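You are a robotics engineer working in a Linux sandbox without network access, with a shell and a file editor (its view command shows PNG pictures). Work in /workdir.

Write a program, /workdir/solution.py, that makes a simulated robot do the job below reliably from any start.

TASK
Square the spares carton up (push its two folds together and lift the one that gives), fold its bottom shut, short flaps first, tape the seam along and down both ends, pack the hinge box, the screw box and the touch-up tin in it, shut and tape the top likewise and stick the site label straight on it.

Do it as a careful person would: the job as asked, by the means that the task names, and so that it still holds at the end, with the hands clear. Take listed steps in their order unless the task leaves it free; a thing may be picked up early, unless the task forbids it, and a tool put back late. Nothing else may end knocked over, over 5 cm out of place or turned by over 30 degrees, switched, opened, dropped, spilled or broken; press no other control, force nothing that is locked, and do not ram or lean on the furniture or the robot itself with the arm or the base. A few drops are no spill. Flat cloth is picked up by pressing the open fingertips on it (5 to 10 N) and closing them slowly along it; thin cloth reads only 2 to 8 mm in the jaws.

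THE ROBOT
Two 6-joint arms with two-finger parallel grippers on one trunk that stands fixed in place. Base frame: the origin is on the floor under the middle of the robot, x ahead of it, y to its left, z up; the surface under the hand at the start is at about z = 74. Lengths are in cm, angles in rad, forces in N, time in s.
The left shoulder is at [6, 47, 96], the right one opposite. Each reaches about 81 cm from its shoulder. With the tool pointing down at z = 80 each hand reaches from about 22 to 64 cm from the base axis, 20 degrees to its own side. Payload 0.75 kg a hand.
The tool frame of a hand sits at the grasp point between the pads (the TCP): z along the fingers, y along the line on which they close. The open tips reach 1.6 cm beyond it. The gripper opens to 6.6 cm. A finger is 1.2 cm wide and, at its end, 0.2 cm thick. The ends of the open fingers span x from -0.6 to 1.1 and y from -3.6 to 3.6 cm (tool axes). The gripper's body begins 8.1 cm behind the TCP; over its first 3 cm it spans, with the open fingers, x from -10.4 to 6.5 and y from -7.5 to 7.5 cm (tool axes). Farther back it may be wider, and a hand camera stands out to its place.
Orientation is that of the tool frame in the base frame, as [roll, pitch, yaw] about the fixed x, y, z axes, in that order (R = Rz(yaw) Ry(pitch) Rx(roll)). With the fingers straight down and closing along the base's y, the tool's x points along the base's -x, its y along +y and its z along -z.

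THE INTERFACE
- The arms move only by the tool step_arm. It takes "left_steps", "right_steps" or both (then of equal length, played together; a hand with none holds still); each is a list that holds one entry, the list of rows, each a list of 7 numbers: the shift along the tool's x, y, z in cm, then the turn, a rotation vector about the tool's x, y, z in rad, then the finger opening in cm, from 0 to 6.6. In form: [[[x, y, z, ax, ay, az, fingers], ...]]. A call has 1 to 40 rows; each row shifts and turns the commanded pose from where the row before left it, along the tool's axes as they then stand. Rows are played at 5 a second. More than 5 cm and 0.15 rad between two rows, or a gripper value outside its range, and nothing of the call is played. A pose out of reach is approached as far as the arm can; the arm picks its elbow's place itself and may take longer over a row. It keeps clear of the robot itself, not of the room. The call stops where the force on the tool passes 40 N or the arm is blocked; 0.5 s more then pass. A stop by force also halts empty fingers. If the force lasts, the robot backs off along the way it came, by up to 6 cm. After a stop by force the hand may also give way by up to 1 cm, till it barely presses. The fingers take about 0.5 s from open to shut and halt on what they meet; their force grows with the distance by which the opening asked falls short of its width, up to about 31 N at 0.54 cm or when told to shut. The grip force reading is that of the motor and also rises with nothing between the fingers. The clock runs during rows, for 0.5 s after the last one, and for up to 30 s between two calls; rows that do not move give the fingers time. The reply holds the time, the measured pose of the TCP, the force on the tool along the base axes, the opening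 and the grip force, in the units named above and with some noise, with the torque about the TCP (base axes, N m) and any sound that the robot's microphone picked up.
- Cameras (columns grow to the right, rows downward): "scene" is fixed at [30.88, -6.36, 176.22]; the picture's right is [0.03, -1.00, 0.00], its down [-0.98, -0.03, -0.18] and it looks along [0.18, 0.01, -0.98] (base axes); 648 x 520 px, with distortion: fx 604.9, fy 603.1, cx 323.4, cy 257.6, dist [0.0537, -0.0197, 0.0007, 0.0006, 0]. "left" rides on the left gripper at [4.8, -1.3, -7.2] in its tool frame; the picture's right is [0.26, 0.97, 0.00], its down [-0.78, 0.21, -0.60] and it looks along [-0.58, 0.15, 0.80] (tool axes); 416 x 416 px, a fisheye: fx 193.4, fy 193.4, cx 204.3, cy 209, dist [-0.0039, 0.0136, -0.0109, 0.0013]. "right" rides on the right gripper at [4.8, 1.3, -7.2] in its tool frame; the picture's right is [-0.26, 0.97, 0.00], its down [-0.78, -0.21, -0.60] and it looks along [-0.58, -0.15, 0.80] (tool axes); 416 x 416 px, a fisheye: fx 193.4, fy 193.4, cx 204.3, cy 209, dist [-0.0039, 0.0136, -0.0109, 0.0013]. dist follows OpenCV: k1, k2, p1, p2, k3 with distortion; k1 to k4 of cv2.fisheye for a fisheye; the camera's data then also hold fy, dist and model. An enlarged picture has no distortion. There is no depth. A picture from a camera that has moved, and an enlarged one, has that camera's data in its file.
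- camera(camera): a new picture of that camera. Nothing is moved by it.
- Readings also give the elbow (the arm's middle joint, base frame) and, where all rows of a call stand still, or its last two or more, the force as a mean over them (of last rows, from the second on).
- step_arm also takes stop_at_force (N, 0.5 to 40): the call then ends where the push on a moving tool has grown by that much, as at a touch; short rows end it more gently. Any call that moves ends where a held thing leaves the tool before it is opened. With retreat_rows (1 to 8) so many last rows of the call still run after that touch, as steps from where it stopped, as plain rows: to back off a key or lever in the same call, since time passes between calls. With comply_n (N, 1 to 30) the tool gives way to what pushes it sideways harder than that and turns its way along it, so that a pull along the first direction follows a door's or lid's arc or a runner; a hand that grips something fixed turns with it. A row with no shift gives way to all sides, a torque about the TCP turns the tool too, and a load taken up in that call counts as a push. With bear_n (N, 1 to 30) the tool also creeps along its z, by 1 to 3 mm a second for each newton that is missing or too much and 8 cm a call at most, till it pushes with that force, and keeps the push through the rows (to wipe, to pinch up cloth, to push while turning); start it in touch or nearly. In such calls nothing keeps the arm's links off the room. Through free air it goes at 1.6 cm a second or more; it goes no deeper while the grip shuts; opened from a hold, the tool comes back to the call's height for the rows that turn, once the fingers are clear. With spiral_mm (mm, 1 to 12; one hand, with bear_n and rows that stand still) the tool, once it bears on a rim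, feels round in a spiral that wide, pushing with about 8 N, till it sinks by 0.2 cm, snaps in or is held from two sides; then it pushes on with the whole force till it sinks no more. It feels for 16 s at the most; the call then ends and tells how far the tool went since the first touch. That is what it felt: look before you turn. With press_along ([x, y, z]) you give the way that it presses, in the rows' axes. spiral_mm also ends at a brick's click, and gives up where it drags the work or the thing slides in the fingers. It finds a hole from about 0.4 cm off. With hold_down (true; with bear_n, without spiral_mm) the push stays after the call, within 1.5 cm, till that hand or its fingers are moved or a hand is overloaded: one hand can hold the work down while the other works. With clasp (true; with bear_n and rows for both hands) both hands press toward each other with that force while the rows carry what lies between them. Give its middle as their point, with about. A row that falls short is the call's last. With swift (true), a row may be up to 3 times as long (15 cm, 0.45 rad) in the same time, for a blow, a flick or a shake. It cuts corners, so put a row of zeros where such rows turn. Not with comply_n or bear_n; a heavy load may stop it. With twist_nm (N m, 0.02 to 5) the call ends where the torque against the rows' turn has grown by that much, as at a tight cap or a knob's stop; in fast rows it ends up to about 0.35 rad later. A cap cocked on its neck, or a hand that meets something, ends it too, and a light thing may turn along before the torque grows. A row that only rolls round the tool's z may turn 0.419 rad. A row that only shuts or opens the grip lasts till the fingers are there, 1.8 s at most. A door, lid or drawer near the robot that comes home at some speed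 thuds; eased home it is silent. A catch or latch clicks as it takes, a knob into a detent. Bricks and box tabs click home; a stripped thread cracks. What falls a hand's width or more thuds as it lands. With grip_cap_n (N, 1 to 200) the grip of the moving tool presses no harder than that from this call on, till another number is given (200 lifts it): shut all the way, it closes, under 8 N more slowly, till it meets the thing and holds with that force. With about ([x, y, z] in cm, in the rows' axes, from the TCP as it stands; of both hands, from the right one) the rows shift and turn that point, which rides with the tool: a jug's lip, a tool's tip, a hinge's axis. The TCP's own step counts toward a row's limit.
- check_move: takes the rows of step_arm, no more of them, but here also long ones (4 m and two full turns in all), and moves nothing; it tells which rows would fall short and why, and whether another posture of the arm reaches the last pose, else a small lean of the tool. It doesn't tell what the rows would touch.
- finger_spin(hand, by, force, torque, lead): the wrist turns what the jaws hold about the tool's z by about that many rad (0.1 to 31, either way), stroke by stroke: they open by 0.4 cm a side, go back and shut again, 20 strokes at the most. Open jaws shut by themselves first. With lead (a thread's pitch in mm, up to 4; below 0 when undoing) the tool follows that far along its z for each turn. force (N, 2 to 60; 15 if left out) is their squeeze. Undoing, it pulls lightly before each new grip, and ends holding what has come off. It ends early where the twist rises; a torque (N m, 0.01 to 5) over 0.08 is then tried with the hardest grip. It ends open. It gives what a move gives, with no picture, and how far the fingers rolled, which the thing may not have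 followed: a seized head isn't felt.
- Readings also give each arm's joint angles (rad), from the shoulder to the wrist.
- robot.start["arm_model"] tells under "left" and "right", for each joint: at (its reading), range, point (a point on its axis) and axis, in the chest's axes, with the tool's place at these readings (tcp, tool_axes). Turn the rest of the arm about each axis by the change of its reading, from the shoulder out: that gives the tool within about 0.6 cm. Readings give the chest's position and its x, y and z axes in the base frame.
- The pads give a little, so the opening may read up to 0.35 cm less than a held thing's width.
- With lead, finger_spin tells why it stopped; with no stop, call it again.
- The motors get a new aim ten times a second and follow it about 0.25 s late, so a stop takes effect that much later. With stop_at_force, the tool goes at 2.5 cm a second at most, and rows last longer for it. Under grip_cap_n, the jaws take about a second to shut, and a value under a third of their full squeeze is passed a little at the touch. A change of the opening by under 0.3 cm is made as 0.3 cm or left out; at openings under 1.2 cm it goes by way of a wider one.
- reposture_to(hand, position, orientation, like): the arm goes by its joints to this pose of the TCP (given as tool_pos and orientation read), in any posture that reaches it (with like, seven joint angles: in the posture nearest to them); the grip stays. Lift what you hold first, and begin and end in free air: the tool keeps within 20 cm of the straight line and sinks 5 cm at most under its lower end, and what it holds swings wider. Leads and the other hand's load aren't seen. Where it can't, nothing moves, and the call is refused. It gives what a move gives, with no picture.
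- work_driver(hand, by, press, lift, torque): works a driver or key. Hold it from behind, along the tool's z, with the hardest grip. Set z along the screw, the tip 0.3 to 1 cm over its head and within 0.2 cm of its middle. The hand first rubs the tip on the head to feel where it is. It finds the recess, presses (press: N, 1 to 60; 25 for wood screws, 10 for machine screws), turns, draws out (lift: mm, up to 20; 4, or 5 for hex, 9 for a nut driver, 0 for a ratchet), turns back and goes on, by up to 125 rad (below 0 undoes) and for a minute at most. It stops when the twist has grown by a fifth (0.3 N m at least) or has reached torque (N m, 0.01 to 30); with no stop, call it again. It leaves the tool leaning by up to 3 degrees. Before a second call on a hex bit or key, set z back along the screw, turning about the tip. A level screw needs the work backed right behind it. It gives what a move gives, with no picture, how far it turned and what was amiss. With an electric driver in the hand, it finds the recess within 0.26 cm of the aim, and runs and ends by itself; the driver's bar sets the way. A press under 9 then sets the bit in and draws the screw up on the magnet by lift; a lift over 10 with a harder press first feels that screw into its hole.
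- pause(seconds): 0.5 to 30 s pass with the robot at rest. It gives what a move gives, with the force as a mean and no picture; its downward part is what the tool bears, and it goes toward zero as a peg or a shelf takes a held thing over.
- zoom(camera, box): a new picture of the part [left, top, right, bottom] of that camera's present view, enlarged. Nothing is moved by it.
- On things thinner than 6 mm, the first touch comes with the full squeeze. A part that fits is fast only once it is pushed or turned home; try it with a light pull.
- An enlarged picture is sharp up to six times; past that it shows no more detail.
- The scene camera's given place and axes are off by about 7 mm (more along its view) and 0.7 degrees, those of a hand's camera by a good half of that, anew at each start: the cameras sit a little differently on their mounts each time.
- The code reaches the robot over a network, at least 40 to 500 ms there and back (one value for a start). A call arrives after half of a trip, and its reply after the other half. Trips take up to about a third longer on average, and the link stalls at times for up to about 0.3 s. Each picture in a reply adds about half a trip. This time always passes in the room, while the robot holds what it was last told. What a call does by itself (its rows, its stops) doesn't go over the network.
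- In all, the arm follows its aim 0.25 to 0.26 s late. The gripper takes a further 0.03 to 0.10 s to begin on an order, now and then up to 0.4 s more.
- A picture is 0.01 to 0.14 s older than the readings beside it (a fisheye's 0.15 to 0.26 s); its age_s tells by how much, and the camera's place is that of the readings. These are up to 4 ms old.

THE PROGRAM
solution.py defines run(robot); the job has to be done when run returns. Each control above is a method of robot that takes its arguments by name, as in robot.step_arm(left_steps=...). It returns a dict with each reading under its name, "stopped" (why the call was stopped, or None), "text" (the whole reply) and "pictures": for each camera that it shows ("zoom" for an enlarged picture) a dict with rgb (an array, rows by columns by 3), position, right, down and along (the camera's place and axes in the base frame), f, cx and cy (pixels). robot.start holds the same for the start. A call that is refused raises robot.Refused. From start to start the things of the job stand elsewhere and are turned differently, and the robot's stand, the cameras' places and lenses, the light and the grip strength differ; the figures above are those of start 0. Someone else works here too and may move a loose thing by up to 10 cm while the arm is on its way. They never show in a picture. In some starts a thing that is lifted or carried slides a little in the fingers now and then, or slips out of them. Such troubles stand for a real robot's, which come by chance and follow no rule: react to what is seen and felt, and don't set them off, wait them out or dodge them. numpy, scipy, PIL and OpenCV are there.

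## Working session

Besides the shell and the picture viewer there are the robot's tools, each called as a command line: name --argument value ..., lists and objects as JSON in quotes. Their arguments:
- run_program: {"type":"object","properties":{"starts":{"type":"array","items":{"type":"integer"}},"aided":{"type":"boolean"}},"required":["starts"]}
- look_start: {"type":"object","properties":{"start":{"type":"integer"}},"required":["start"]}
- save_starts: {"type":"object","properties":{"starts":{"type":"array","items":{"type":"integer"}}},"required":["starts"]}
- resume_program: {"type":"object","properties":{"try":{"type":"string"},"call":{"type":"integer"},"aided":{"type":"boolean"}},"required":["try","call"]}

Start 0 reads:
time: 0.0
left_tool_pos: [32.86, 12.86, 99.59]
left_orientation: [3.128, -0.009, 3.138]
left_force: [-0.1, 0.2, 0.4]
left_torque: [-0.02, -0.02, -0.02]
left_gripper_width: 6.6
left_grasp_force: 0.0
left_joint angles: [0.904, 0.279, 0.0, 1.412, 0.0, 1.466, 0.901]
left_elbow: [14.7, 36.01, 123.2]
right_tool_pos: [33.03, -12.28, 102.45]
right_orientation: [-3.128, -0.007, -3.136]
right_force: [-0.4, -0.6, 0.0]
right_torque: [-0.01, 0.04, 0.0]
right_gripper_width: 6.6
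right_grasp_force: 0.0
right_joint angles: [0.911, 0.291, 0.0, 1.3, -0.003, 1.566, 0.904]
right_elbow: [14.79, -35.7, 123.01]
chest position: [-0.01, -0.0, 96.0]
chest axes: [[1.0, 0.0, 0.0], [0.0, 1.0, 0.0], [0.0, 0.0, 1.0]]
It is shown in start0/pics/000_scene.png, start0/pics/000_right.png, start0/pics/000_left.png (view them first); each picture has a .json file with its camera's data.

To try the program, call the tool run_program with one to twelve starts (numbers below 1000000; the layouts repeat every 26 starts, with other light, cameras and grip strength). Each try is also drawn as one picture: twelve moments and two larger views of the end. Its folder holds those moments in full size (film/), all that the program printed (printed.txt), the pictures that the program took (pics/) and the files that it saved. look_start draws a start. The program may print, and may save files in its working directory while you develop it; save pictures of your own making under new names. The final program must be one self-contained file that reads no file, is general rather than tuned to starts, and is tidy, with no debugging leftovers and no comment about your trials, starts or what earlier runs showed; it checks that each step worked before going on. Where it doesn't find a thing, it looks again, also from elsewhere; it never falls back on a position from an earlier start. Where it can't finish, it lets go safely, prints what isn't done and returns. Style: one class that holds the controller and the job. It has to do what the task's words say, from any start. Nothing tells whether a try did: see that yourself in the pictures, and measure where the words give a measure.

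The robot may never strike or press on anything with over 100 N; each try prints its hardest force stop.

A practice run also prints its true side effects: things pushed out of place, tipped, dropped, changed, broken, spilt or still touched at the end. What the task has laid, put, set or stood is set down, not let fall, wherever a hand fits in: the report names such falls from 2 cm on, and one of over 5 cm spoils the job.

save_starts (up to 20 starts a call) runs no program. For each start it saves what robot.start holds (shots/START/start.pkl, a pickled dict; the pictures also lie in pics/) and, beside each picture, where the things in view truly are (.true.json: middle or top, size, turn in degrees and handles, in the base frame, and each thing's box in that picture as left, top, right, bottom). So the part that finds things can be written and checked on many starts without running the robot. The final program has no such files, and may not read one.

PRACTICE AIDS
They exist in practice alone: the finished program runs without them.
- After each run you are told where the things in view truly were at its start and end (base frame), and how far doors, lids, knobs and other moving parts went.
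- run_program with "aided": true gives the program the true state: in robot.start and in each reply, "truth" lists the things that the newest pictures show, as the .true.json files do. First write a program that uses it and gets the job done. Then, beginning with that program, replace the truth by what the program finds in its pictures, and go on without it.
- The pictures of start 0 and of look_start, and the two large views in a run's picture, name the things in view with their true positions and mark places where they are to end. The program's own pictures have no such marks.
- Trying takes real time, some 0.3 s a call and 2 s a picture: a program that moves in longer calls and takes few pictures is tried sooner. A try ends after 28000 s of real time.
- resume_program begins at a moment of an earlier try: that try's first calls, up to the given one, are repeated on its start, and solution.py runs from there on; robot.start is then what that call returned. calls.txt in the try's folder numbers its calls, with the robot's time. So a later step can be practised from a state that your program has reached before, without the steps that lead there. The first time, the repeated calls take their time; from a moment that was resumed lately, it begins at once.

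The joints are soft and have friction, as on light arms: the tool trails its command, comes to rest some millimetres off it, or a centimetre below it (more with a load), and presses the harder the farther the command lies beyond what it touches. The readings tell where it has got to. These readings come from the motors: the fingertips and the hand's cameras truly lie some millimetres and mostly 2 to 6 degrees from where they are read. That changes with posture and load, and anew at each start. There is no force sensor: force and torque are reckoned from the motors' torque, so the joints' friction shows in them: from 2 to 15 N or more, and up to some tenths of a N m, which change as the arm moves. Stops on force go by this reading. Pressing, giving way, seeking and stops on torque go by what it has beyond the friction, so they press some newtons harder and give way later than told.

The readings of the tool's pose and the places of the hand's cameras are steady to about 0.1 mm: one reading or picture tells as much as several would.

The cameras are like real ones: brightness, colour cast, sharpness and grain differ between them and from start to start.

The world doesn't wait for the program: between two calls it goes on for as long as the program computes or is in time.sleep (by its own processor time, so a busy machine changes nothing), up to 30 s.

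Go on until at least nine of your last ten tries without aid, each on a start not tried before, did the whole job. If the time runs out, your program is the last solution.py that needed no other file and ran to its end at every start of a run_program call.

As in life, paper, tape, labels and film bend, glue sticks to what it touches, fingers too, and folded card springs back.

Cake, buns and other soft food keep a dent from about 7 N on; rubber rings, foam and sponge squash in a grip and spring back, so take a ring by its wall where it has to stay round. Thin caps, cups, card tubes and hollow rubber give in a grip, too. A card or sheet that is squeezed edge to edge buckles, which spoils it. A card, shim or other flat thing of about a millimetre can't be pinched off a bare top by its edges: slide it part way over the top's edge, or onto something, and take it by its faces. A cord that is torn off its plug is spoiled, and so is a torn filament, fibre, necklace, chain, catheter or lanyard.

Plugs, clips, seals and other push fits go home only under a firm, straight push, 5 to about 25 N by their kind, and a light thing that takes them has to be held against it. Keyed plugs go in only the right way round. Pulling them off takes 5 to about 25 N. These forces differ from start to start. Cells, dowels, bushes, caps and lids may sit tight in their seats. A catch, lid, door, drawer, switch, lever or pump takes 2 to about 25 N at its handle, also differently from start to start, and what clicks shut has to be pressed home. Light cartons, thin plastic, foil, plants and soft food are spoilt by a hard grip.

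```bash
cd /workdir; ls -laR . | head -50; cat start0/pics/*.json; nproc; free -g
```

```text
.:
total 16
drwxr-xr-x  4 agent agent 4096 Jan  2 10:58 .
drwxr-xr-x 22 root  root  4096 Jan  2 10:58 ..
drwxr-xr-x  2 agent agent 4096 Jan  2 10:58 pics
drwxr-xr-x  3 agent agent 4096 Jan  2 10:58 start0

./pics:
total 8
drwxr-xr-x 2 agent agent 4096 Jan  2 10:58 .
drwxr-xr-x 4 agent agent 4096 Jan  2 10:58 ..

./start0:
total 12
drwxr-xr-x 3 agent agent 4096 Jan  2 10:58 .
drwxr-xr-x 4 agent agent 4096 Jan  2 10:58 ..
drwxr-xr-x 2 agent agent 4096 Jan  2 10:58 pics

./start0/pics:
total 968
drwxr-xr-x 2 agent agent   4096 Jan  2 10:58 .
drwxr-xr-x 3 agent agent   4096 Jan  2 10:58 ..
-rw-r--r-- 1 agent agent    271 Jan  1  1970 000_left.json
-rw-r--r-- 1 agent agent 249588 Jan  1  1970 000_left.png
-rw-r--r-- 1 agent agent    273 Jan  1  1970 000_right.json
-rw-r--r-- 1 agent agent 219216 Jan  1  1970 000_right.png
-rw-r--r-- 1 agent agent    274 Jan  1  1970 000_scene.json
-rw-r--r-- 1 agent agent 498036 Jan  1  1970 000_scene.png
{"position": [28.23, 11.37, 106.74], "right": [-0.2528, 0.9674, 0.0153], "down": [0.7818, 0.1949, 0.5922], "along": [0.57, 0.1616, -0.8057], "f": 193.4, "cx": 204.3, "cy": 209.0, "fy": 193.4, "dist": [-0.0039, 0.0136, -0.0109, 0.0013], "model": "fisheye", "age_s": 0.215}{"position": [28.2, -10.91, 109.64], "right": [0.2509, 0.9679, -0.0152], "down": [0.7806, -0.193, 0.5945], "along": [0.5725, -0.161, -0.8039], "f": 193.4, "cx": 204.3, "cy": 209.0, "fy": 193.4, "dist": [-0.0039, 0.0136, -0.0109, 0.0013], "model": "fisheye", "age_s": 0.185}{"position": [30.88, -6.36, 176.22], "right": [0.0314, -0.9995, 0.0], "down": [-0.9833, -0.0309, -0.1792], "along": [0.1791, 0.0056, -0.9838], "f": 604.9, "cx": 323.4, "cy": 257.6, "fy": 603.1, "dist": [0.0537, -0.0197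, 0.0007, 0.0006, 0], "model": "radial", "age_s": 0.025}2
               total        used        free      shared  buff/cache   available
Mem:               3           0           3           0           0           3
Swap:              0           0           0
```

View /workdir/start0/pics/000_scene.png

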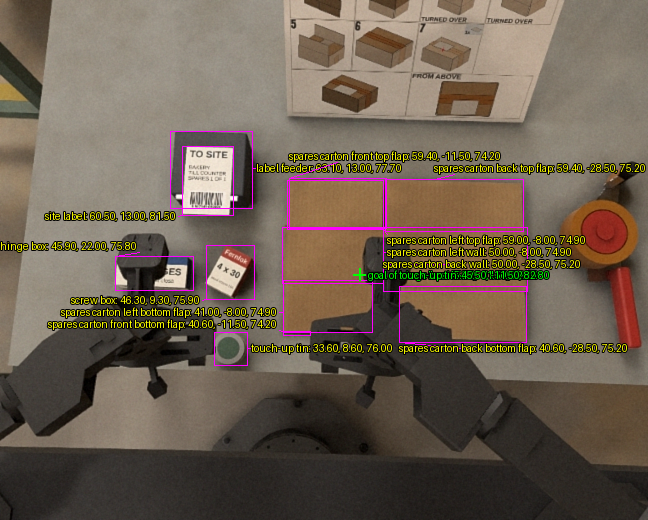

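View /workdir/start0/pics/000_right.png

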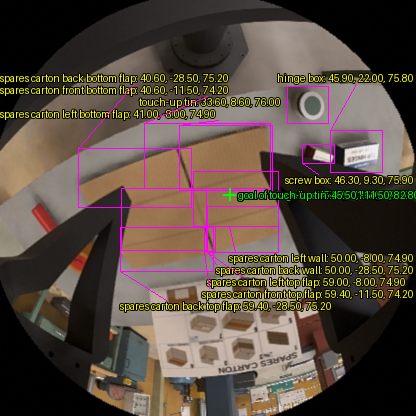

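View /workdir/start0/pics/000_left.png

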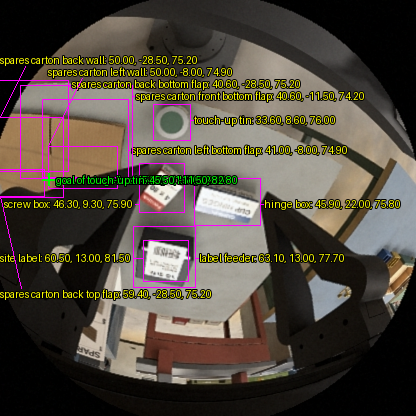

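save_starts --starts '[0,1,2,3,4,5,6,7,8,9,10,11,12]'

```text
shots/0: start.pkl, pics/000_scene.true.json, pics/000_right.true.json, pics/000_left.true.json
shots/1: start.pkl, pics/000_scene.true.json, pics/000_right.true.json, pics/000_left.true.json
shots/2: start.pkl, pics/000_scene.true.json, pics/000_right.true.json, pics/000_left.true.json
shots/3: start.pkl, pics/000_scene.true.json, pics/000_right.true.json, pics/000_left.true.json
shots/4: start.pkl, pics/000_scene.true.json, pics/000_right.true.json, pics/000_left.true.json
shots/5: start.pkl, pics/000_scene.true.json, pics/000_right.true.json, pics/000_left.true.json
shots/6: start.pkl, pics/000_scene.true.json, pics/000_right.true.json, pics/000_left.true.json
shots/7: start.pkl, pics/000_scene.true.json, pics/000_right.true.json, pics/000_left.true.json
shots/8: start.pkl, pics/000_scene.true.json, pics/000_right.true.json, pics/000_left.true.json
shots/9: start.pkl, pics/000_scene.true.json, pics/000_right.true.json, pics/000_left.true.json
shots/10: start.pkl, pics/000_scene.true.json, pics/000_right.true.json, pics/000_left.true.json
shots/11: start.pkl, pics/000_scene.true.json, pics/000_right.true.json, pics/000_left.true.json
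shots/12: start.pkl, pics/000_scene.true.json, pics/000_right.true.json, pics/000_left.true.json
```

save_starts --starts '[13,14,15,16,17,18,19,20,21,22,23,24,25]'

```text
shots/13: start.pkl, pics/000_scene.true.json, pics/000_right.true.json, pics/000_left.true.json
shots/14: start.pkl, pics/000_scene.true.json, pics/000_right.true.json, pics/000_left.true.json
shots/15: start.pkl, pics/000_scene.true.json, pics/000_right.true.json, pics/000_left.true.json
shots/16: start.pkl, pics/000_scene.true.json, pics/000_right.true.json, pics/000_left.true.json
shots/17: start.pkl, pics/000_scene.true.json, pics/000_right.true.json, pics/000_left.true.json
shots/18: start.pkl, pics/000_scene.true.json, pics/000_right.true.json, pics/000_left.true.json
shots/19: start.pkl, pics/000_scene.true.json, pics/000_right.true.json, pics/000_left.true.json
shots/20: start.pkl, pics/000_scene.true.json, pics/000_right.true.json, pics/000_left.true.json
shots/21: start.pkl, pics/000_scene.true.json, pics/000_right.true.json, pics/000_left.true.json
shots/22: start.pkl, pics/000_scene.true.json, pics/000_right.true.json, pics/000_left.true.json
shots/23: start.pkl, pics/000_scene.true.json, pics/000_right.true.json, pics/000_left.true.json
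shots/24: start.pkl, pics/000_scene.true.json, pics/000_right.true.json, pics/000_left.true.json
shots/25: start.pkl, pics/000_scene.true.json, pics/000_right.true.json, pics/000_left.true.json
```

```bash
cd /workdir; ls -R shots/0; python3 -c "
import json
d=json.load(open('shots/0/pics/000_scene.true.json'))
print(json.dumps(d,indent=None)[:8000])
import pickle
s=pickle.load(open('shots/0/start.pkl','rb'))
for k,v in s.items():
    if k=='pictures':
        for c,p in v.items(): print(c,{a:(b if a!='rgb' else b.shape) for a,b in p.items()})
    else: print(k,':',v)
"; python3 -V; pip list 2>/dev/null
```

```text
shots/0:
pics
start.pkl

shots/0/pics:
000_left.json
000_left.png
000_left.true.json
000_right.json
000_right.png
000_right.true.json
000_scene.json
000_scene.png
000_scene.true.json
{"time_s": 0.0, "things": [{"name": "hinge box", "centre": [45.9, 22.0, 75.8], "size": [11.5, 5.2, 3.6], "yaw": -91.0, "tilt": 0, "foot_top_z": [74.0, 77.6], "box": [115, 256, 193, 290]}, {"name": "spares carton inside", "top": [45.5, -11.5, 82.8], "size": [22.8, 15.8], "yaw": -90.0}, {"name": "screw box", "centre": [46.3, 9.3, 75.9], "size": [4.8, 7.2, 3.8], "yaw": -115.0, "tilt": 0, "foot_top_z": [74.0, 77.8], "box": [206, 245, 254, 299]}, {"name": "touch-up tin", "centre": [33.6, 8.6, 76.0], "size": [5.1, 5.1, 4.0], "yaw": -113.0, "tilt": 0, "foot_top_z": [74.0, 78.0], "box": [214, 332, 247, 365]}, {"name": "site label", "centre": [60.5, 13.0, 81.5], "size": [7.6, 11.4, 0.0], "yaw": -90.0, "tilt": 0, "foot_top_z": [81.4, 81.6], "box": [182, 146, 233, 215]}, {"name": "spares carton left bottom flap", "centre": [41.0, -8.0, 74.9], "handles": [[37.5, -10.7, 75.0]], "moves": "turns", "axis": [0.0, -1.0, 0.03], "pivot": [45.3, -8.0, 74.9], "now": 0.0, "shut_open": [90.0, 0.0], "box":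 [283, 280, 372, 332]}, {"name": "spares carton front bottom flap", "centre": [40.6, -11.5, 74.2], "handles": [[37.1, -7.6, 74.2]], "moves": "turns", "axis": [0.0, 1.0, 0.0], "pivot": [44.9, -11.5, 74.2], "now": 0.0, "shut_open": [90.0, 0.0], "box": [283, 331, 310, 335]}, {"name": "spares carton back bottom flap", "centre": [40.6, -28.5, 75.2], "handles": [[37.1, -32.4, 75.2]], "moves": "turns", "axis": [0.0, -1.0, 0.0], "pivot": [44.9, -28.5, 75.2], "now": 0.0, "shut_open": [90.0, 0.0], "box": [399, 286, 526, 342]}, {"name": "spares carton left wall", "centre": [50.0, -8.0, 74.9], "moves": "turns", "axis": [-1.0, 0.0, 0.0], "pivot": [50.0, -16.5, 75.0], "now": 2.0, "shut_open": [90.0, 0.0], "box": [282, 227, 383, 283]}, {"name": "spares carton back wall", "centre": [50.0, -28.5, 75.2], "moves": "turns", "axis": [-1.0, 0.0, 0.0], "pivot": [50.0, -40.5, 75.0], "now": 178.0, "shut_open": [90.0, 0.0], "box": [383, 227, 527, 291]}, {"name": "label feeder", "centre": [63.1, 13.0, 77.7], "size": [12.0, 11.8, 7.5], "yaw": -90.0, "tilt": 0, "foot_top_z": [74.0, 81.5], "box": [170, 131, 252, 208]}, {"name": "spares carton left top flap", "centre": [59.0, -8.0, 74.9], "handles": [[62.5, -8.0, 74.9]], "moves": "turns", "axis": [0.0, 1.0, -0.03], "pivot": [54.7, -8.0, 74.9], "now": 0.0, "shut_open": [90.0, 0.0], "box": [287, 180, 383, 229]}, {"name": "spares carton front top flap", "centre": [59.4, -11.5, 74.2], "handles": [[62.9, -11.5, 74.2]], "moves": "turns", "axis": [0.0, -1.0, 0.0], "pivot": [55.1, -11.5, 74.2], "now": 0.0, "shut_open": [90.0, 0.0], "box": [289, 178, 386, 228]}, {"name": "spares carton back top flap", "centre": [59.4, -28.5, 75.2], "handles": [[62.9, -28.5, 75.2]], "moves": "turns", "axis": [0.0, 1.0, 0.0], "pivot": [55.1, -28.5, 75.2], "now": 0.0, "shut_open":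 [90.0, 0.0], "box": [385, 179, 523, 231]}]}
stopped : None
text : time: 0.0
left_tool_pos: [32.86, 12.86, 99.59]
left_orientation: [3.128, -0.009, 3.138]
left_force: [-0.1, 0.2, 0.4]
left_torque: [-0.02, -0.02, -0.02]
left_gripper_width: 6.6
left_grasp_force: 0.0
left_joint angles: [0.904, 0.279, 0.0, 1.412, 0.0, 1.466, 0.901]
left_elbow: [14.7, 36.01, 123.2]
right_tool_pos: [33.03, -12.28, 102.45]
right_orientation: [-3.128, -0.007, -3.136]
right_force: [-0.4, -0.6, 0.0]
right_torque: [-0.01, 0.04, 0.0]
right_gripper_width: 6.6
right_grasp_force: 0.0
right_joint angles: [0.911, 0.291, 0.0, 1.3, -0.003, 1.566, 0.904]
right_elbow: [14.79, -35.7, 123.01]
chest position: [-0.01, -0.0, 96.0]
chest axes: [[1.0, 0.0, 0.0], [0.0, 1.0, 0.0], [0.0, 0.0, 1.0]]
time : 0.0
left_tool_pos : [32.86, 12.86, 99.59]
left_orientation : [3.128, -0.009, 3.138]
left_force : [-0.1, 0.2, 0.4]
left_torque : [-0.02, -0.02, -0.02]
left_gripper_width : 6.6
left_grasp_force : 0.0
left_joint angles : [0.904, 0.279, 0.0, 1.412, 0.0, 1.466, 0.901]
left_elbow : [14.7, 36.01, 123.2]
right_tool_pos : [33.03, -12.28, 102.45]
right_orientation : [-3.128, -0.007, -3.136]
right_force : [-0.4, -0.6, 0.0]
right_torque : [-0.01, 0.04, 0.0]
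right_gripper_width : 6.6
right_grasp_force : 0.0
right_joint angles : [0.911, 0.291, 0.0, 1.3, -0.003, 1.566, 0.904]
right_elbow : [14.79, -35.7, 123.01]
chest position : [-0.01, -0.0, 96.0]
chest axes : [[1.0, 0.0, 0.0], [0.0, 1.0, 0.0], [0.0, 0.0, 1.0]]
scene {'position': array([ 30.88,  -6.36, 176.22]), 'right': array([ 0.0314, -0.9995,  0.    ]), 'down': array([-0.9833, -0.0309, -0.1792]), 'along': array([ 0.1791,  0.0056, -0.9838]), 'f': 604.9, 'cx': 323.4, 'cy': 257.6, 'fy': 603.1, 'dist': array([ 0.0537, -0.0197,  0.0007,  0.0006,  0.    ]), 'model': 'radial', 'age_s': 0.025, 'rgb': (520, 648, 3)}
right {'position': array([ 28.2 , -10.91, 109.64]), 'right': array([ 0.2509,  0.9679, -0.0152]), 'down': array([ 0.7806, -0.193 ,  0.5945]), 'along': array([ 0.5725, -0.161 , -0.8039]), 'f': 193.4, 'cx': 204.3, 'cy': 209.0, 'fy': 193.4, 'dist': array([-0.0039,  0.0136, -0.0109,  0.0013]), 'model': 'fisheye', 'age_s': 0.185, 'rgb': (416, 416, 3)}
left {'position': array([ 28.23,  11.37, 106.74]), 'right': array([-0.2528,  0.9674,  0.0153]), 'down': array([0.7818, 0.1949, 0.5922]), 'along': array([ 0.57  ,  0.1616, -0.8057]), 'f': 193.4, 'cx': 204.3, 'cy': 209.0, 'fy': 193.4, 'dist': array([-0.0039,  0.0136, -0.0109,  0.0013]), 'model': 'fisheye', 'age_s': 0.215, 'rgb': (416, 416, 3)}
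arm_model : {'left': {'at': [0.90443, 0.2796, 0.0, 1.41267, -0.0007, 1.46625, 0.90042], 'range': [[-3.05433, 3.05433], [-1.81514, 1.22173], [0.0, 0.0], [0.03491, 3.10669], [-3.05433, 3.05433], [-1.8326, 2.19911], [-3.05433, 3.05433]], 'point': [[6.0, 47.0, -4.8], [6.0, 47.0, 0.0], [6.0, 47.0, 0.0], [14.66, 35.99, 27.19], [26.93, 20.38, 24.77], [33.06, 12.58, 23.55], [32.96, 12.73, 13.08]], 'axis': [[0.0, 0.0, -1.0], [0.7861, 0.6181, 0.0], [0.0, 0.0, 0.0], [0.7861, 0.6181, 0.0], [-0.6135, 0.7803, 0.1212], [0.7862, 0.618, 0.0007], [0.0099, -0.0138, 0.9999]], 'slides': [False, False, False, False, False, False, False], 'tcp': [32.87, 12.86, 3.58], 'tool_axes': [[-1.0, 0.0033, 0.0092], [0.0034, 0.9999, 0.0138], [-0.0092, 0.0138, -0.9999]]}, 'right': {'at': [0.91054, 0.29077, 0.0, 1.30097, -0.00297, 1.56504, 0.90478], 'range': [[-3.05433, 3.05433], [-1.81514, 1.22173], [0.0, 0.0], [0.03491, 3.10669], [-3.05433, 3.05433], [-1.8326, 2.19911], [-3.05433, 3.05433]], 'point': [[6.0, -47.0, -4.81], [6.0, -47.0, 0.0], [6.0, -47.0, 0.0], [14.77, -35.7, 27.03], [27.03, -19.91, 26.62], [33.17, -12.01, 26.41], [33.09, -12.15, 15.94]], 'axis': [[0.0, 0.0, 1.0], [-0.7899, 0.6133, 0.0], [0.0, 0.0, 0.0], [-0.7899, 0.6133, 0.0], [0.6131, 0.7897, -0.0208], [-0.7899, 0.6132, -0.0029], [-0.0069, -0.0137, -0.9999]], 'slides': [False, False, False, False, False, False, False], 'tcp': [33.03, -12.28, 6.44], 'tool_axes': [[-1.0, -0.005, 0.0062], [-0.0051, 0.9999, -0.0137], [-0.0061, -0.0137, -0.9999]]}}
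Python 3.13.15
```

```bash
cd /workdir; python3 -c "
import cv2,numpy as np
for k in range(2):
    ims=[cv2.imread(f'shots/{i}/pics/000_scene.png') for i in range(k*6,k*6+6)]
    cv2.imwrite(f'/tmp/m{k}.png',np.vstack([np.hstack(ims[:3]),np.hstack(ims[3:])]))
import json
for i in range(26):
    d=json.load(open(f'shots/{i}/pics/000_scene.true.json'))
    print(i)
    for t in d['things']:
        if 'flap' in t['name']: continue
        print('   ',t['name'],t.get('centre',t.get('top')),t.get('size'),t.get('yaw'),t.get('pivot',''),t.get('axis',''))
"; python3 -c "import cv2,scipy,PIL,numpy;print(cv2.__version__,scipy.__version__,numpy.__version__)"; python3 -c "import mujoco"; python3 -c "import matplotlib"; which gcc g++
```

```text
0
    hinge box [45.9, 22.0, 75.8] [11.5, 5.2, 3.6] -91.0  
    spares carton inside [45.5, -11.5, 82.8] [22.8, 15.8] -90.0  
    screw box [46.3, 9.3, 75.9] [4.8, 7.2, 3.8] -115.0  
    touch-up tin [33.6, 8.6, 76.0] [5.1, 5.1, 4.0] -113.0  
    site label [60.5, 13.0, 81.5] [7.6, 11.4, 0.0] -90.0  
    spares carton left wall [50.0, -8.0, 74.9] None None [50.0, -16.5, 75.0] [-1.0, 0.0, 0.0]
    spares carton back wall [50.0, -28.5, 75.2] None None [50.0, -40.5, 75.0] [-1.0, 0.0, 0.0]
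    label feeder [63.1, 13.0, 77.7] [12.0, 11.8, 7.5] -90.0  
1
    hinge box [38.5, 15.8, 75.8] [11.5, 5.2, 3.6] 174.0  
    spares carton inside [40.5, -1.5, 82.8] [22.8, 15.8] -90.0  
    screw box [28.6, 33.2, 75.9] [4.8, 7.2, 3.8] 3.0  
    touch-up tin [29.2, 24.1, 76.0] [5.1, 5.1, 4.0] 175.0  
    site label [55.5, 23.0, 81.5] [7.6, 11.4, 0.0] -90.0  
    label feeder [58.1, 23.0, 77.7] [12.0, 11.8, 7.5] -90.0  
    spares carton left wall [45.0, 2.0, 74.9] None None [45.0, -6.5, 75.0] [-1.0, 0.0, 0.0]
    spares carton back wall [45.0, -18.5, 75.2] None None [45.0, -30.5, 75.0] [-1.0, 0.0, 0.0]
2
    spares carton [35.9, -10.1, 74.2] [24.0, 10.1, 0.4] -82.0  
    hinge box [44.5, 35.7, 75.8] [11.5, 5.2, 3.6] 156.0  
    spares carton inside [31.5, -10.7, 82.8] [22.8, 15.8] -82.0  
    screw box [32.9, 20.2, 75.9] [4.8, 7.2, 3.8] -94.0  
    touch-up tin [55.7, 9.8, 76.0] [5.1, 5.1, 4.0] 86.0  
    site label [53.5, 21.7, 81.5] [7.6, 11.4, 0.0] -96.0  
    label feeder [56.1, 21.4, 77.7] [12.0, 11.8, 7.5] -96.0  
    spares carton left wall [35.5, -6.6, 74.9] None None [36.6, -15.1, 75.0] [-0.99, -0.13, 0.0]
    spares carton back wall [38.2, -27.0, 75.2] None None [39.8, -38.9, 75.0] [-0.99, -0.13, 0.0]
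3
    spares carton [42.2, -6.6, 74.2] [24.0, 10.1, 0.4] -102.0  
    hinge box [42.3, 26.4, 75.8] [11.5, 5.2, 3.6] -65.0  
    spares carton inside [37.9, -5.7, 82.8] [22.8, 15.8] -102.0  
    screw box [38.9, 41.5, 75.9] [4.8, 7.2, 3.8] 171.0  
    touch-up tin [30.3, 20.3, 76.0] [5.1, 5.1, 4.0] 22.0  
    site label [56.5, 17.7, 81.5] [7.6, 11.4, 0.0] -104.0  
    label feeder [59.1, 17.0, 77.7] [12.0, 11.8, 7.5] -104.0  
    spares carton left wall [43.0, -3.2, 74.9] None None [41.2, -11.5, 75.0] [-0.98, 0.21, 0.0]
    spares carton back wall [38.7, -23.2, 75.2] None None [36.3, -35.0, 75.0] [-0.98, 0.21, 0.0]
4
    spares carton [43.7, -11.3, 74.2] [24.0, 10.1, 0.4] -75.0  
    hinge box [44.7, 18.5, 75.8] [11.5, 5.2, 3.6] -83.0  
    spares carton inside [39.4, -12.5, 82.8] [22.8, 15.8] -75.0  
    screw box [32.5, 13.8, 75.9] [4.8, 7.2, 3.8] -46.0  
    touch-up tin [32.6, 22.9, 76.0] [5.1, 5.1, 4.0] 87.0  
    site label [58.8, 15.1, 81.5] [7.6, 11.4, 0.0] -97.0  
    spares carton left wall [42.7, -7.9, 74.9] None None [45.0, -16.1, 75.0] [-0.96, -0.26, 0.0]
    spares carton back wall [48.1, -27.7, 75.2] None None [51.3, -39.3, 75.0] [-0.96, -0.26, 0.0]
    label feeder [61.4, 14.8, 77.7] [12.0, 11.8, 7.5] -97.0  
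5
    spares carton [37.1, -19.2, 74.2] [24.0, 10.1, 0.4] -88.0  
    hinge box [44.0, 6.6, 75.8] [11.5, 5.2, 3.6] -87.0  
    spares carton inside [32.7, -19.3, 82.8] [22.8, 15.8] -88.0  
    screw box [33.9, 4.1, 75.9] [4.8, 7.2, 3.8] -132.0  
    touch-up tin [36.5, 21.0, 76.0] [5.1, 5.1, 4.0] 161.0  
    site label [52.0, 13.2, 81.5] [7.6, 11.4, 0.0] -87.0  
    spares carton left wall [37.0, -15.7, 74.9] None None [37.3, -24.2, 75.0] [-1.0, -0.03, 0.0]
    label feeder [54.6, 13.3, 77.7] [12.0, 11.8, 7.5] -87.0  
    spares carton back wall [37.7, -36.1, 75.2] None None [38.1, -48.1, 75.0] [-1.0, -0.03, 0.0]
6
    spares carton [39.3, -18.7, 74.2] [24.0, 10.1, 0.4] -63.0  
    hinge box [47.2, 8.5, 75.8] [11.5, 5.2, 3.6] 71.0  
    spares carton inside [35.3, -20.7, 82.8] [22.8, 15.8] -63.0  
    screw box [38.0, 4.7, 75.9] [4.8, 7.2, 3.8] 178.0  
    touch-up tin [33.2, 17.1, 76.0] [5.1, 5.1, 4.0] 60.0  
    site label [60.2, 9.5, 81.5] [7.6, 11.4, 0.0] -90.0  
    spares carton left wall [37.7, -15.6, 74.9] None None [41.5, -23.2, 75.0] [-0.89, -0.45, 0.0]
    spares carton back wall [47.0, -33.9, 75.2] None None [52.4, -44.6, 75.0] [-0.89, -0.45, 0.0]
    label feeder [62.8, 9.5, 77.7] [12.0, 11.8, 7.5] -90.0  
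    red tape gun [42.5, -60.5, 76.9] [30.7, 12.5, 5.8] 6.0  
7
    hinge box [43.2, 15.8, 75.8] [11.5, 5.2, 3.6] 116.0  
    spares carton inside [43.5, -13.4, 82.8] [22.8, 15.8] -99.0  
    screw box [29.9, 6.6, 75.9] [4.8, 7.2, 3.8] -31.0  
    touch-up tin [31.5, 23.5, 76.0] [5.1, 5.1, 4.0] -74.0  
    site label [55.5, 13.0, 81.5] [7.6, 11.4, 0.0] -90.0  
    spares carton left wall [48.5, -10.6, 74.9] None None [47.1, -19.0, 75.0] [-0.99, 0.16, 0.0]
    spares carton back wall [45.2, -30.8, 75.2] None None [43.3, -42.7, 75.0] [-0.99, 0.16, 0.0]
    label feeder [58.1, 13.0, 77.7] [12.0, 11.8, 7.5] -90.0  
8
    spares carton [44.9, -9.4, 74.2] [24.0, 10.1, 0.4] -71.0  
    hinge box [46.7, 29.8, 75.8] [11.5, 5.2, 3.6] -106.0  
    spares carton inside [40.7, -10.9, 82.8] [22.8, 15.8] -71.0  
    screw box [32.3, 16.5, 75.9] [4.8, 7.2, 3.8] 173.0  
    touch-up tin [29.8, 31.0, 76.0] [5.1, 5.1, 4.0] -164.0  
    site label [53.5, 14.7, 81.5] [7.6, 11.4, 0.0] -91.0  
    spares carton left wall [43.7, -6.1, 74.9] None None [46.5, -14.1, 75.0] [-0.94, -0.33, 0.0]
    spares carton back wall [50.5, -25.4, 75.2] None None [54.5, -36.7, 75.0] [-0.94, -0.33, 0.0]
    label feeder [56.1, 14.6, 77.7] [12.0, 11.8, 7.5] -91.0  
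9
    spares carton [43.4, -3.6, 74.2] [24.0, 10.1, 0.4] -106.0  
    hinge box [36.6, 25.3, 75.8] [11.5, 5.2, 3.6] -12.0  
    spares carton inside [39.2, -2.3, 82.8] [22.8, 15.8] -106.0  
    screw box [42.5, 33.8, 75.9] [4.8, 7.2, 3.8] 91.0  
    touch-up tin [32.5, 34.3, 76.0] [5.1, 5.1, 4.0] -15.0  
    site label [50.5, 23.0, 81.5] [7.6, 11.4, 0.0] -90.0  
    spares carton left wall [44.4, -0.2, 74.9] None None [42.1, -8.4, 75.0] [-0.96, 0.27, 0.0]
    spares carton back wall [38.8, -19.9, 75.2] None None [35.5, -31.4, 75.0] [-0.96, 0.27, 0.0]
    label feeder [53.1, 23.0, 77.7] [12.0, 11.8, 7.5] -90.0  
    carton leaflet [74.9, -10.0, 87.3] [42.0, 19.3, 26.5] -90.0  
10
    hinge box [45.1, 8.9, 75.8] [11.5, 5.2, 3.6] 98.0  
    spares carton inside [40.5, -11.5, 82.8] [22.8, 15.8] -90.0  
    screw box [38.4, 25.3, 75.9] [4.8, 7.2, 3.8] -87.0  
    touch-up tin [28.6, 16.1, 76.0] [5.1, 5.1, 4.0] -62.0  
    site label [55.5, 13.0, 81.5] [7.6, 11.4, 0.0] -90.0  
    spares carton left wall [45.0, -8.0, 74.9] None None [45.0, -16.5, 75.0] [-1.0, 0.0, 0.0]
    spares carton back wall [45.0, -28.5, 75.2] None None [45.0, -40.5, 75.0] [-1.0, 0.0, 0.0]
    label feeder [58.1, 13.0, 77.7] [12.0, 11.8, 7.5] -90.0  
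11
    hinge box [43.4, 10.5, 75.8] [11.5, 5.2, 3.6] 118.0  
    spares carton inside [39.6, -15.2, 82.8] [22.8, 15.8] -102.0  
    screw box [31.7, 4.6, 75.9] [4.8, 7.2, 3.8] 148.0  
    touch-up tin [32.2, 16.3, 76.0] [5.1, 5.1, 4.0] 82.0  
    site label [62.6, 4.6, 81.5] [7.6, 11.4, 0.0] -55.0  
    spares carton back wall [40.5, -32.8, 75.2] None None [38.0, -44.5, 75.0] [-0.98, 0.21, 0.0]
    spares carton right wall [39.7, -36.2, 74.5] None None [41.5, -27.9, 74.3] [-0.98, 0.21, 0.0]
    spares carton left wall [44.7, -12.7, 74.9] None None [43.0, -21.1, 75.0] [-0.98, 0.21, 0.0]
    carton leaflet [70.5, -26.5, 87.3] [42.0, 19.3, 26.5] -92.0  
12
    spares carton [54.9, -19.5, 74.2] [24.0, 10.1, 0.4] -91.0  
    hinge box [45.2, 0.5, 75.8] [11.5, 5.2, 3.6] -90.0  
    spares carton inside [50.4, -19.5, 82.8] [22.8, 15.8] -91.0  
    screw box [47.3, 12.0, 75.9] [4.8, 7.2, 3.8] -82.0  
    touch-up tin [57.3, 18.2, 76.0] [5.1, 5.1, 4.0] -37.0  
    site label [63.1, 5.3, 81.5] [7.6, 11.4, 0.0] -111.0  
    spares carton back wall [54.6, -36.5, 75.2] None None [54.4, -48.5, 75.0] [-1.0, 0.02, 0.0]
    spares carton left wall [54.9, -16.0, 74.9] None None [54.8, -24.5, 75.0] [-1.0, 0.02, 0.0]
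13
    spares carton [46.0, -10.0, 74.2] [24.0, 10.1, 0.4] -76.0  
    hinge box [55.9, 34.4, 75.8] [11.5, 5.2, 3.6] -68.0  
    spares carton inside [41.7, -11.1, 82.8] [22.8, 15.8] -76.0  
    screw box [46.9, 15.1, 75.9] [4.8, 7.2, 3.8] -63.0  
    touch-up tin [45.4, 31.4, 76.0] [5.1, 5.1, 4.0] -94.0  
    site label [60.9, 14.0, 81.5] [7.6, 11.4, 0.0] -84.0  
    spares carton left wall [45.2, -6.6, 74.9] None None [47.3, -14.8, 75.0] [-0.97, -0.25, 0.0]
    spares carton back wall [50.3, -26.4, 75.2] None None [53.2, -38.1, 75.0] [-0.97, -0.25, 0.0]
    label feeder [63.5, 14.2, 77.7] [12.0, 11.8, 7.5] -84.0  
14
    spares carton [43.5, -6.9, 74.2] [24.0, 10.1, 0.4] -91.0  
    hinge box [43.5, 23.5, 75.8] [11.5, 5.2, 3.6] -46.0  
    spares carton inside [39.0, -6.8, 82.8] [22.8, 15.8] -91.0  
    screw box [45.1, 11.7, 75.9] [4.8, 7.2, 3.8] -92.0  
    touch-up tin [30.0, 23.1, 76.0] [5.1, 5.1, 4.0] 79.0  
    site label [55.5, 13.0, 81.5] [7.6, 11.4, 0.0] -90.0  
    label feeder [58.1, 13.0, 77.7] [12.0, 11.8, 7.5] -90.0  
    spares carton left wall [43.6, -3.4, 74.9] None None [43.4, -11.9, 75.0] [-1.0, 0.02, 0.0]
    spares carton back wall [43.1, -23.9, 75.2] None None [42.8, -35.9, 75.0] [-1.0, 0.02, 0.0]
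15
    hinge box [44.3, 14.7, 75.8] [11.5, 5.2, 3.6] 9.0  
    spares carton inside [42.6, -7.9, 82.8] [22.8, 15.8] -85.0  
    screw box [46.6, 26.7, 75.9] [4.8, 7.2, 3.8] 173.0  
    touch-up tin [30.2, 13.4, 76.0] [5.1, 5.1, 4.0] 10.0  
    site label [61.9, 16.9, 81.5] [7.6, 11.4, 0.0] -109.0  
    spares carton left wall [46.7, -4.0, 74.9] None None [47.5, -12.5, 75.0] [-1.0, -0.09, 0.0]
    spares carton back wall [48.5, -24.4, 75.2] None None [49.5, -36.4, 75.0] [-1.0, -0.09, 0.0]
    label feeder [64.4, 16.1, 77.7] [12.0, 11.8, 7.5] -109.0  
    red tape gun [46.2, -47.6, 76.9] [30.7, 12.5, 5.8] 31.0  
16
    spares carton [33.0, -15.0, 74.2] [24.0, 10.1, 0.4] -53.0  
    hinge box [41.6, 27.7, 75.8] [11.5, 5.2, 3.6] 26.0  
    spares carton inside [29.5, -17.7, 82.8] [22.8, 15.8] -53.0  
    screw box [29.2, 3.8, 75.9] [4.8, 7.2, 3.8] 88.0  
    touch-up tin [32.7, 12.1, 76.0] [5.1, 5.1, 4.0] -63.0  
    site label [56.3, 9.8, 81.5] [7.6, 11.4, 0.0] -58.0  
    spares carton back wall [43.3, -28.6, 75.2] None None [50.5, -38.2, 75.0] [-0.8, -0.6, 0.0]
    spares carton left wall [30.9, -12.2, 74.9] None None [36.0, -19.0, 75.0] [-0.8, -0.6, 0.0]
    label feeder [58.5, 11.2, 77.7] [12.0, 11.8, 7.5] -58.0  
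    red tape gun [40.2, -57.1, 76.9] [30.7, 12.5, 5.8] 16.0  
17
    spares carton [44.4, -12.4, 74.2] [24.0, 10.1, 0.4] -94.0  
    hinge box [43.2, 11.3, 75.8] [11.5, 5.2, 3.6] 74.0  
    spares carton inside [40.0, -12.1, 82.8] [22.8, 15.8] -94.0  
    screw box [32.2, 7.8, 75.9] [4.8, 7.2, 3.8] -57.0  
    touch-up tin [45.8, 25.8, 76.0] [5.1, 5.1, 4.0] -175.0  
    site label [60.0, 12.0, 81.5] [7.6, 11.4, 0.0] -99.0  
    spares carton left wall [44.6, -8.9, 74.9] None None [44.1, -17.4, 75.0] [-1.0, 0.06, 0.0]
    spares carton back wall [43.4, -29.4, 75.2] None None [42.7, -41.3, 75.0] [-1.0, 0.06, 0.0]
    label feeder [62.5, 11.6, 77.7] [12.0, 11.8, 7.5] -99.0  
18
    spares carton [41.3, -12.3, 74.2] [24.0, 10.1, 0.4] -54.0  
    hinge box [45.1, 16.9, 75.8] [11.5, 5.2, 3.6] -96.0  
    spares carton inside [37.7, -14.9, 82.8] [22.8, 15.8] -54.0  
    screw box [34.3, 11.7, 75.9] [4.8, 7.2, 3.8] -124.0  
    touch-up tin [33.2, 21.3, 76.0] [5.1, 5.1, 4.0] -146.0  
    site label [58.2, 20.2, 81.5] [7.6, 11.4, 0.0] -95.0  
    spares carton left wall [39.2, -9.5, 74.9] None None [44.2, -16.3, 75.0] [-0.81, -0.59, 0.0]
    label feeder [60.8, 20.0, 77.7] [12.0, 11.8, 7.5] -95.0  
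    spares carton back wall [51.3, -26.0, 75.2] None None [58.4, -35.7, 75.0] [-0.81, -0.59, 0.0]
19
    hinge box [38.9, 14.6, 75.8] [11.5, 5.2, 3.6] -115.0  
    spares carton inside [33.0, -17.3, 82.8] [22.8, 15.8] -106.0  
    screw box [39.3, 0.7, 75.9] [4.8, 7.2, 3.8] -79.0  
    touch-up tin [28.7, 2.1, 76.0] [5.1, 5.1, 4.0] 103.0  
    site label [51.7, 8.0, 81.5] [7.6, 11.4, 0.0] -82.0  
    spares carton back wall [32.7, -34.8, 75.2] None None [29.5, -46.4, 75.0] [-0.96, 0.27, 0.0]
    spares carton left wall [38.3, -15.1, 74.9] None None [36.0, -23.3, 75.0] [-0.96, 0.27, 0.0]
    label feeder [54.3, 8.4, 77.7] [12.0, 11.8, 7.5] -82.0  
    red tape gun [43.0, -56.9, 76.9] [30.7, 12.5, 5.8] 0.0  
    carton leaflet [76.7, -30.9, 87.3] [42.0, 19.3, 26.5] -83.0  
20
    hinge box [48.0, 17.5, 75.8] [11.5, 5.2, 3.6] -87.0  
    spares carton inside [45.5, -6.5, 82.8] [22.8, 15.8] -90.0  
    screw box [34.1, 11.5, 75.9] [4.8, 7.2, 3.8] 170.0  
    touch-up tin [48.4, 30.3, 76.0] [5.1, 5.1, 4.0] -25.0  
    site label [60.5, 18.0, 81.5] [7.6, 11.4, 0.0] -90.0  
    spares carton left wall [50.0, -3.0, 74.9] None None [50.0, -11.5, 75.0] [-1.0, 0.0, 0.0]
    spares carton back wall [50.0, -23.5, 75.2] None None [50.0, -35.5, 75.0] [-1.0, 0.0, 0.0]
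    label feeder [63.1, 18.0, 77.7] [12.0, 11.8, 7.5] -90.0  
21
    hinge box [43.1, 3.4, 75.8] [11.5, 5.2, 3.6] 21.0  
    spares carton inside [40.5, -16.5, 82.8] [22.8, 15.8] -90.0  
    screw box [30.5, -0.3, 75.9] [4.8, 7.2, 3.8] -119.0  
    touch-up tin [29.7, 16.7, 76.0] [5.1, 5.1, 4.0] 47.0  
    site label [55.5, 8.0, 81.5] [7.6, 11.4, 0.0] -90.0  
    spares carton back wall [45.0, -33.5, 75.2] None None [45.0, -45.5, 75.0] [-1.0, 0.0, 0.0]
    spares carton left wall [45.0, -13.0, 74.9] None None [45.0, -21.5, 75.0] [-1.0, 0.0, 0.0]
    label feeder [58.1, 8.0, 77.7] [12.0, 11.8, 7.5] -90.0  
    red tape gun [45.9, -58.3, 76.9] [30.7, 12.5, 5.8] 5.0  
22
    spares carton [40.8, -4.0, 74.2] [24.0, 10.1, 0.4] -86.0  
    hinge box [43.0, 20.3, 75.8] [11.5, 5.2, 3.6] 78.0  
    spares carton inside [36.3, -4.3, 82.8] [22.8, 15.8] -86.0  
    screw box [31.1, 21.6, 75.9] [4.8, 7.2, 3.8] -116.0  
    touch-up tin [36.2, 37.7, 76.0] [5.1, 5.1, 4.0] 120.0  
    site label [53.7, 27.2, 81.5] [7.6, 11.4, 0.0] -103.0  
    spares carton left wall [40.6, -0.5, 74.9] None None [41.1, -9.0, 75.0] [-1.0, -0.07, 0.0]
    spares carton back wall [41.9, -21.0, 75.2] None None [42.7, -33.0, 75.0] [-1.0, -0.07, 0.0]
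    label feeder [56.3, 26.6, 77.7] [12.0, 11.8, 7.5] -103.0  
23
    hinge box [42.7, 7.1, 75.8] [11.5, 5.2, 3.6] 93.0  
    spares carton inside [48.6, -24.8, 82.8] [22.8, 15.8] -126.0  
    screw box [35.7, -7.7, 75.9] [4.8, 7.2, 3.8] -65.0  
    touch-up tin [32.4, 5.1, 76.0] [5.1, 5.1, 4.0] 14.0  
    site label [55.9, 1.4, 81.5] [7.6, 11.4, 0.0] -95.0  
    spares carton back wall [42.2, -41.1, 75.2] None None [35.1, -50.8, 75.0] [-0.81, 0.59, 0.0]
    spares carton left wall [54.3, -24.5, 74.9] None None [49.3, -31.4, 75.0] [-0.81, 0.59, 0.0]
    label feeder [58.5, 1.2, 77.7] [12.0, 11.8, 7.5] -95.0  
    carton leaflet [83.9, -24.9, 87.3] [42.0, 19.3, 26.5] -94.0  
24
    spares carton [45.5, -7.0, 74.2] [24.0, 10.1, 0.4] -79.0  
    hinge box [51.6, 26.9, 75.8] [11.5, 5.2, 3.6] 124.0  
    spares carton inside [41.1, -7.9, 82.8] [22.8, 15.8] -79.0  
    screw box [42.2, 13.2, 75.9] [4.8, 7.2, 3.8] -167.0  
    touch-up tin [37.6, 27.2, 76.0] [5.1, 5.1, 4.0] -78.0  
    site label [64.6, 18.8, 81.5] [7.6, 11.4, 0.0] -90.0  
    spares carton left wall [44.8, -3.5, 74.9] None None [46.5, -11.9, 75.0] [-0.98, -0.2, 0.0]
    spares carton back wall [48.9, -23.6, 75.2] None None [51.3, -35.4, 75.0] [-0.98, -0.2, 0.0]
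    label feeder [67.2, 18.8, 77.7] [12.0, 11.8, 7.5] -90.0  
25
    hinge box [47.4, 5.3, 75.8] [11.5, 5.2, 3.6] -82.0  
    spares carton inside [47.3, -18.5, 82.8] [22.8, 15.8] -84.0  
    screw box [37.8, 17.1, 75.9] [4.8, 7.2, 3.8] 88.0  
    touch-up tin [39.1, 9.4, 76.0] [5.1, 5.1, 4.0] 6.0  
    site label [57.4, 15.6, 81.5] [7.6, 11.4, 0.0] -85.0  
    spares carton back wall [53.6, -34.9, 75.2] None None [54.8, -46.8, 75.0] [-0.99, -0.11, 0.0]
    spares carton left wall [51.4, -14.5, 74.9] None None [52.3, -23.0, 75.0] [-0.99, -0.11, 0.0]
    label feeder [60.0, 15.8, 77.7] [12.0, 11.8, 7.5] -85.0  
4.12.0 1.16.1 2.3.5Traceback (most recent call last):
  File "<string>", line 1, in <module>
    import matplotlib
ModuleNotFoundError: No module named 'matplotlib'
which: no gcc in (/usr/local/sbin:/usr/local/bin:/usr/sbin:/usr/bin:/sbin:/bin)
which: no g++ in (/usr/local/sbin:/usr/local/bin:/usr/sbin:/usr/bin:/sbin:/bin)
```

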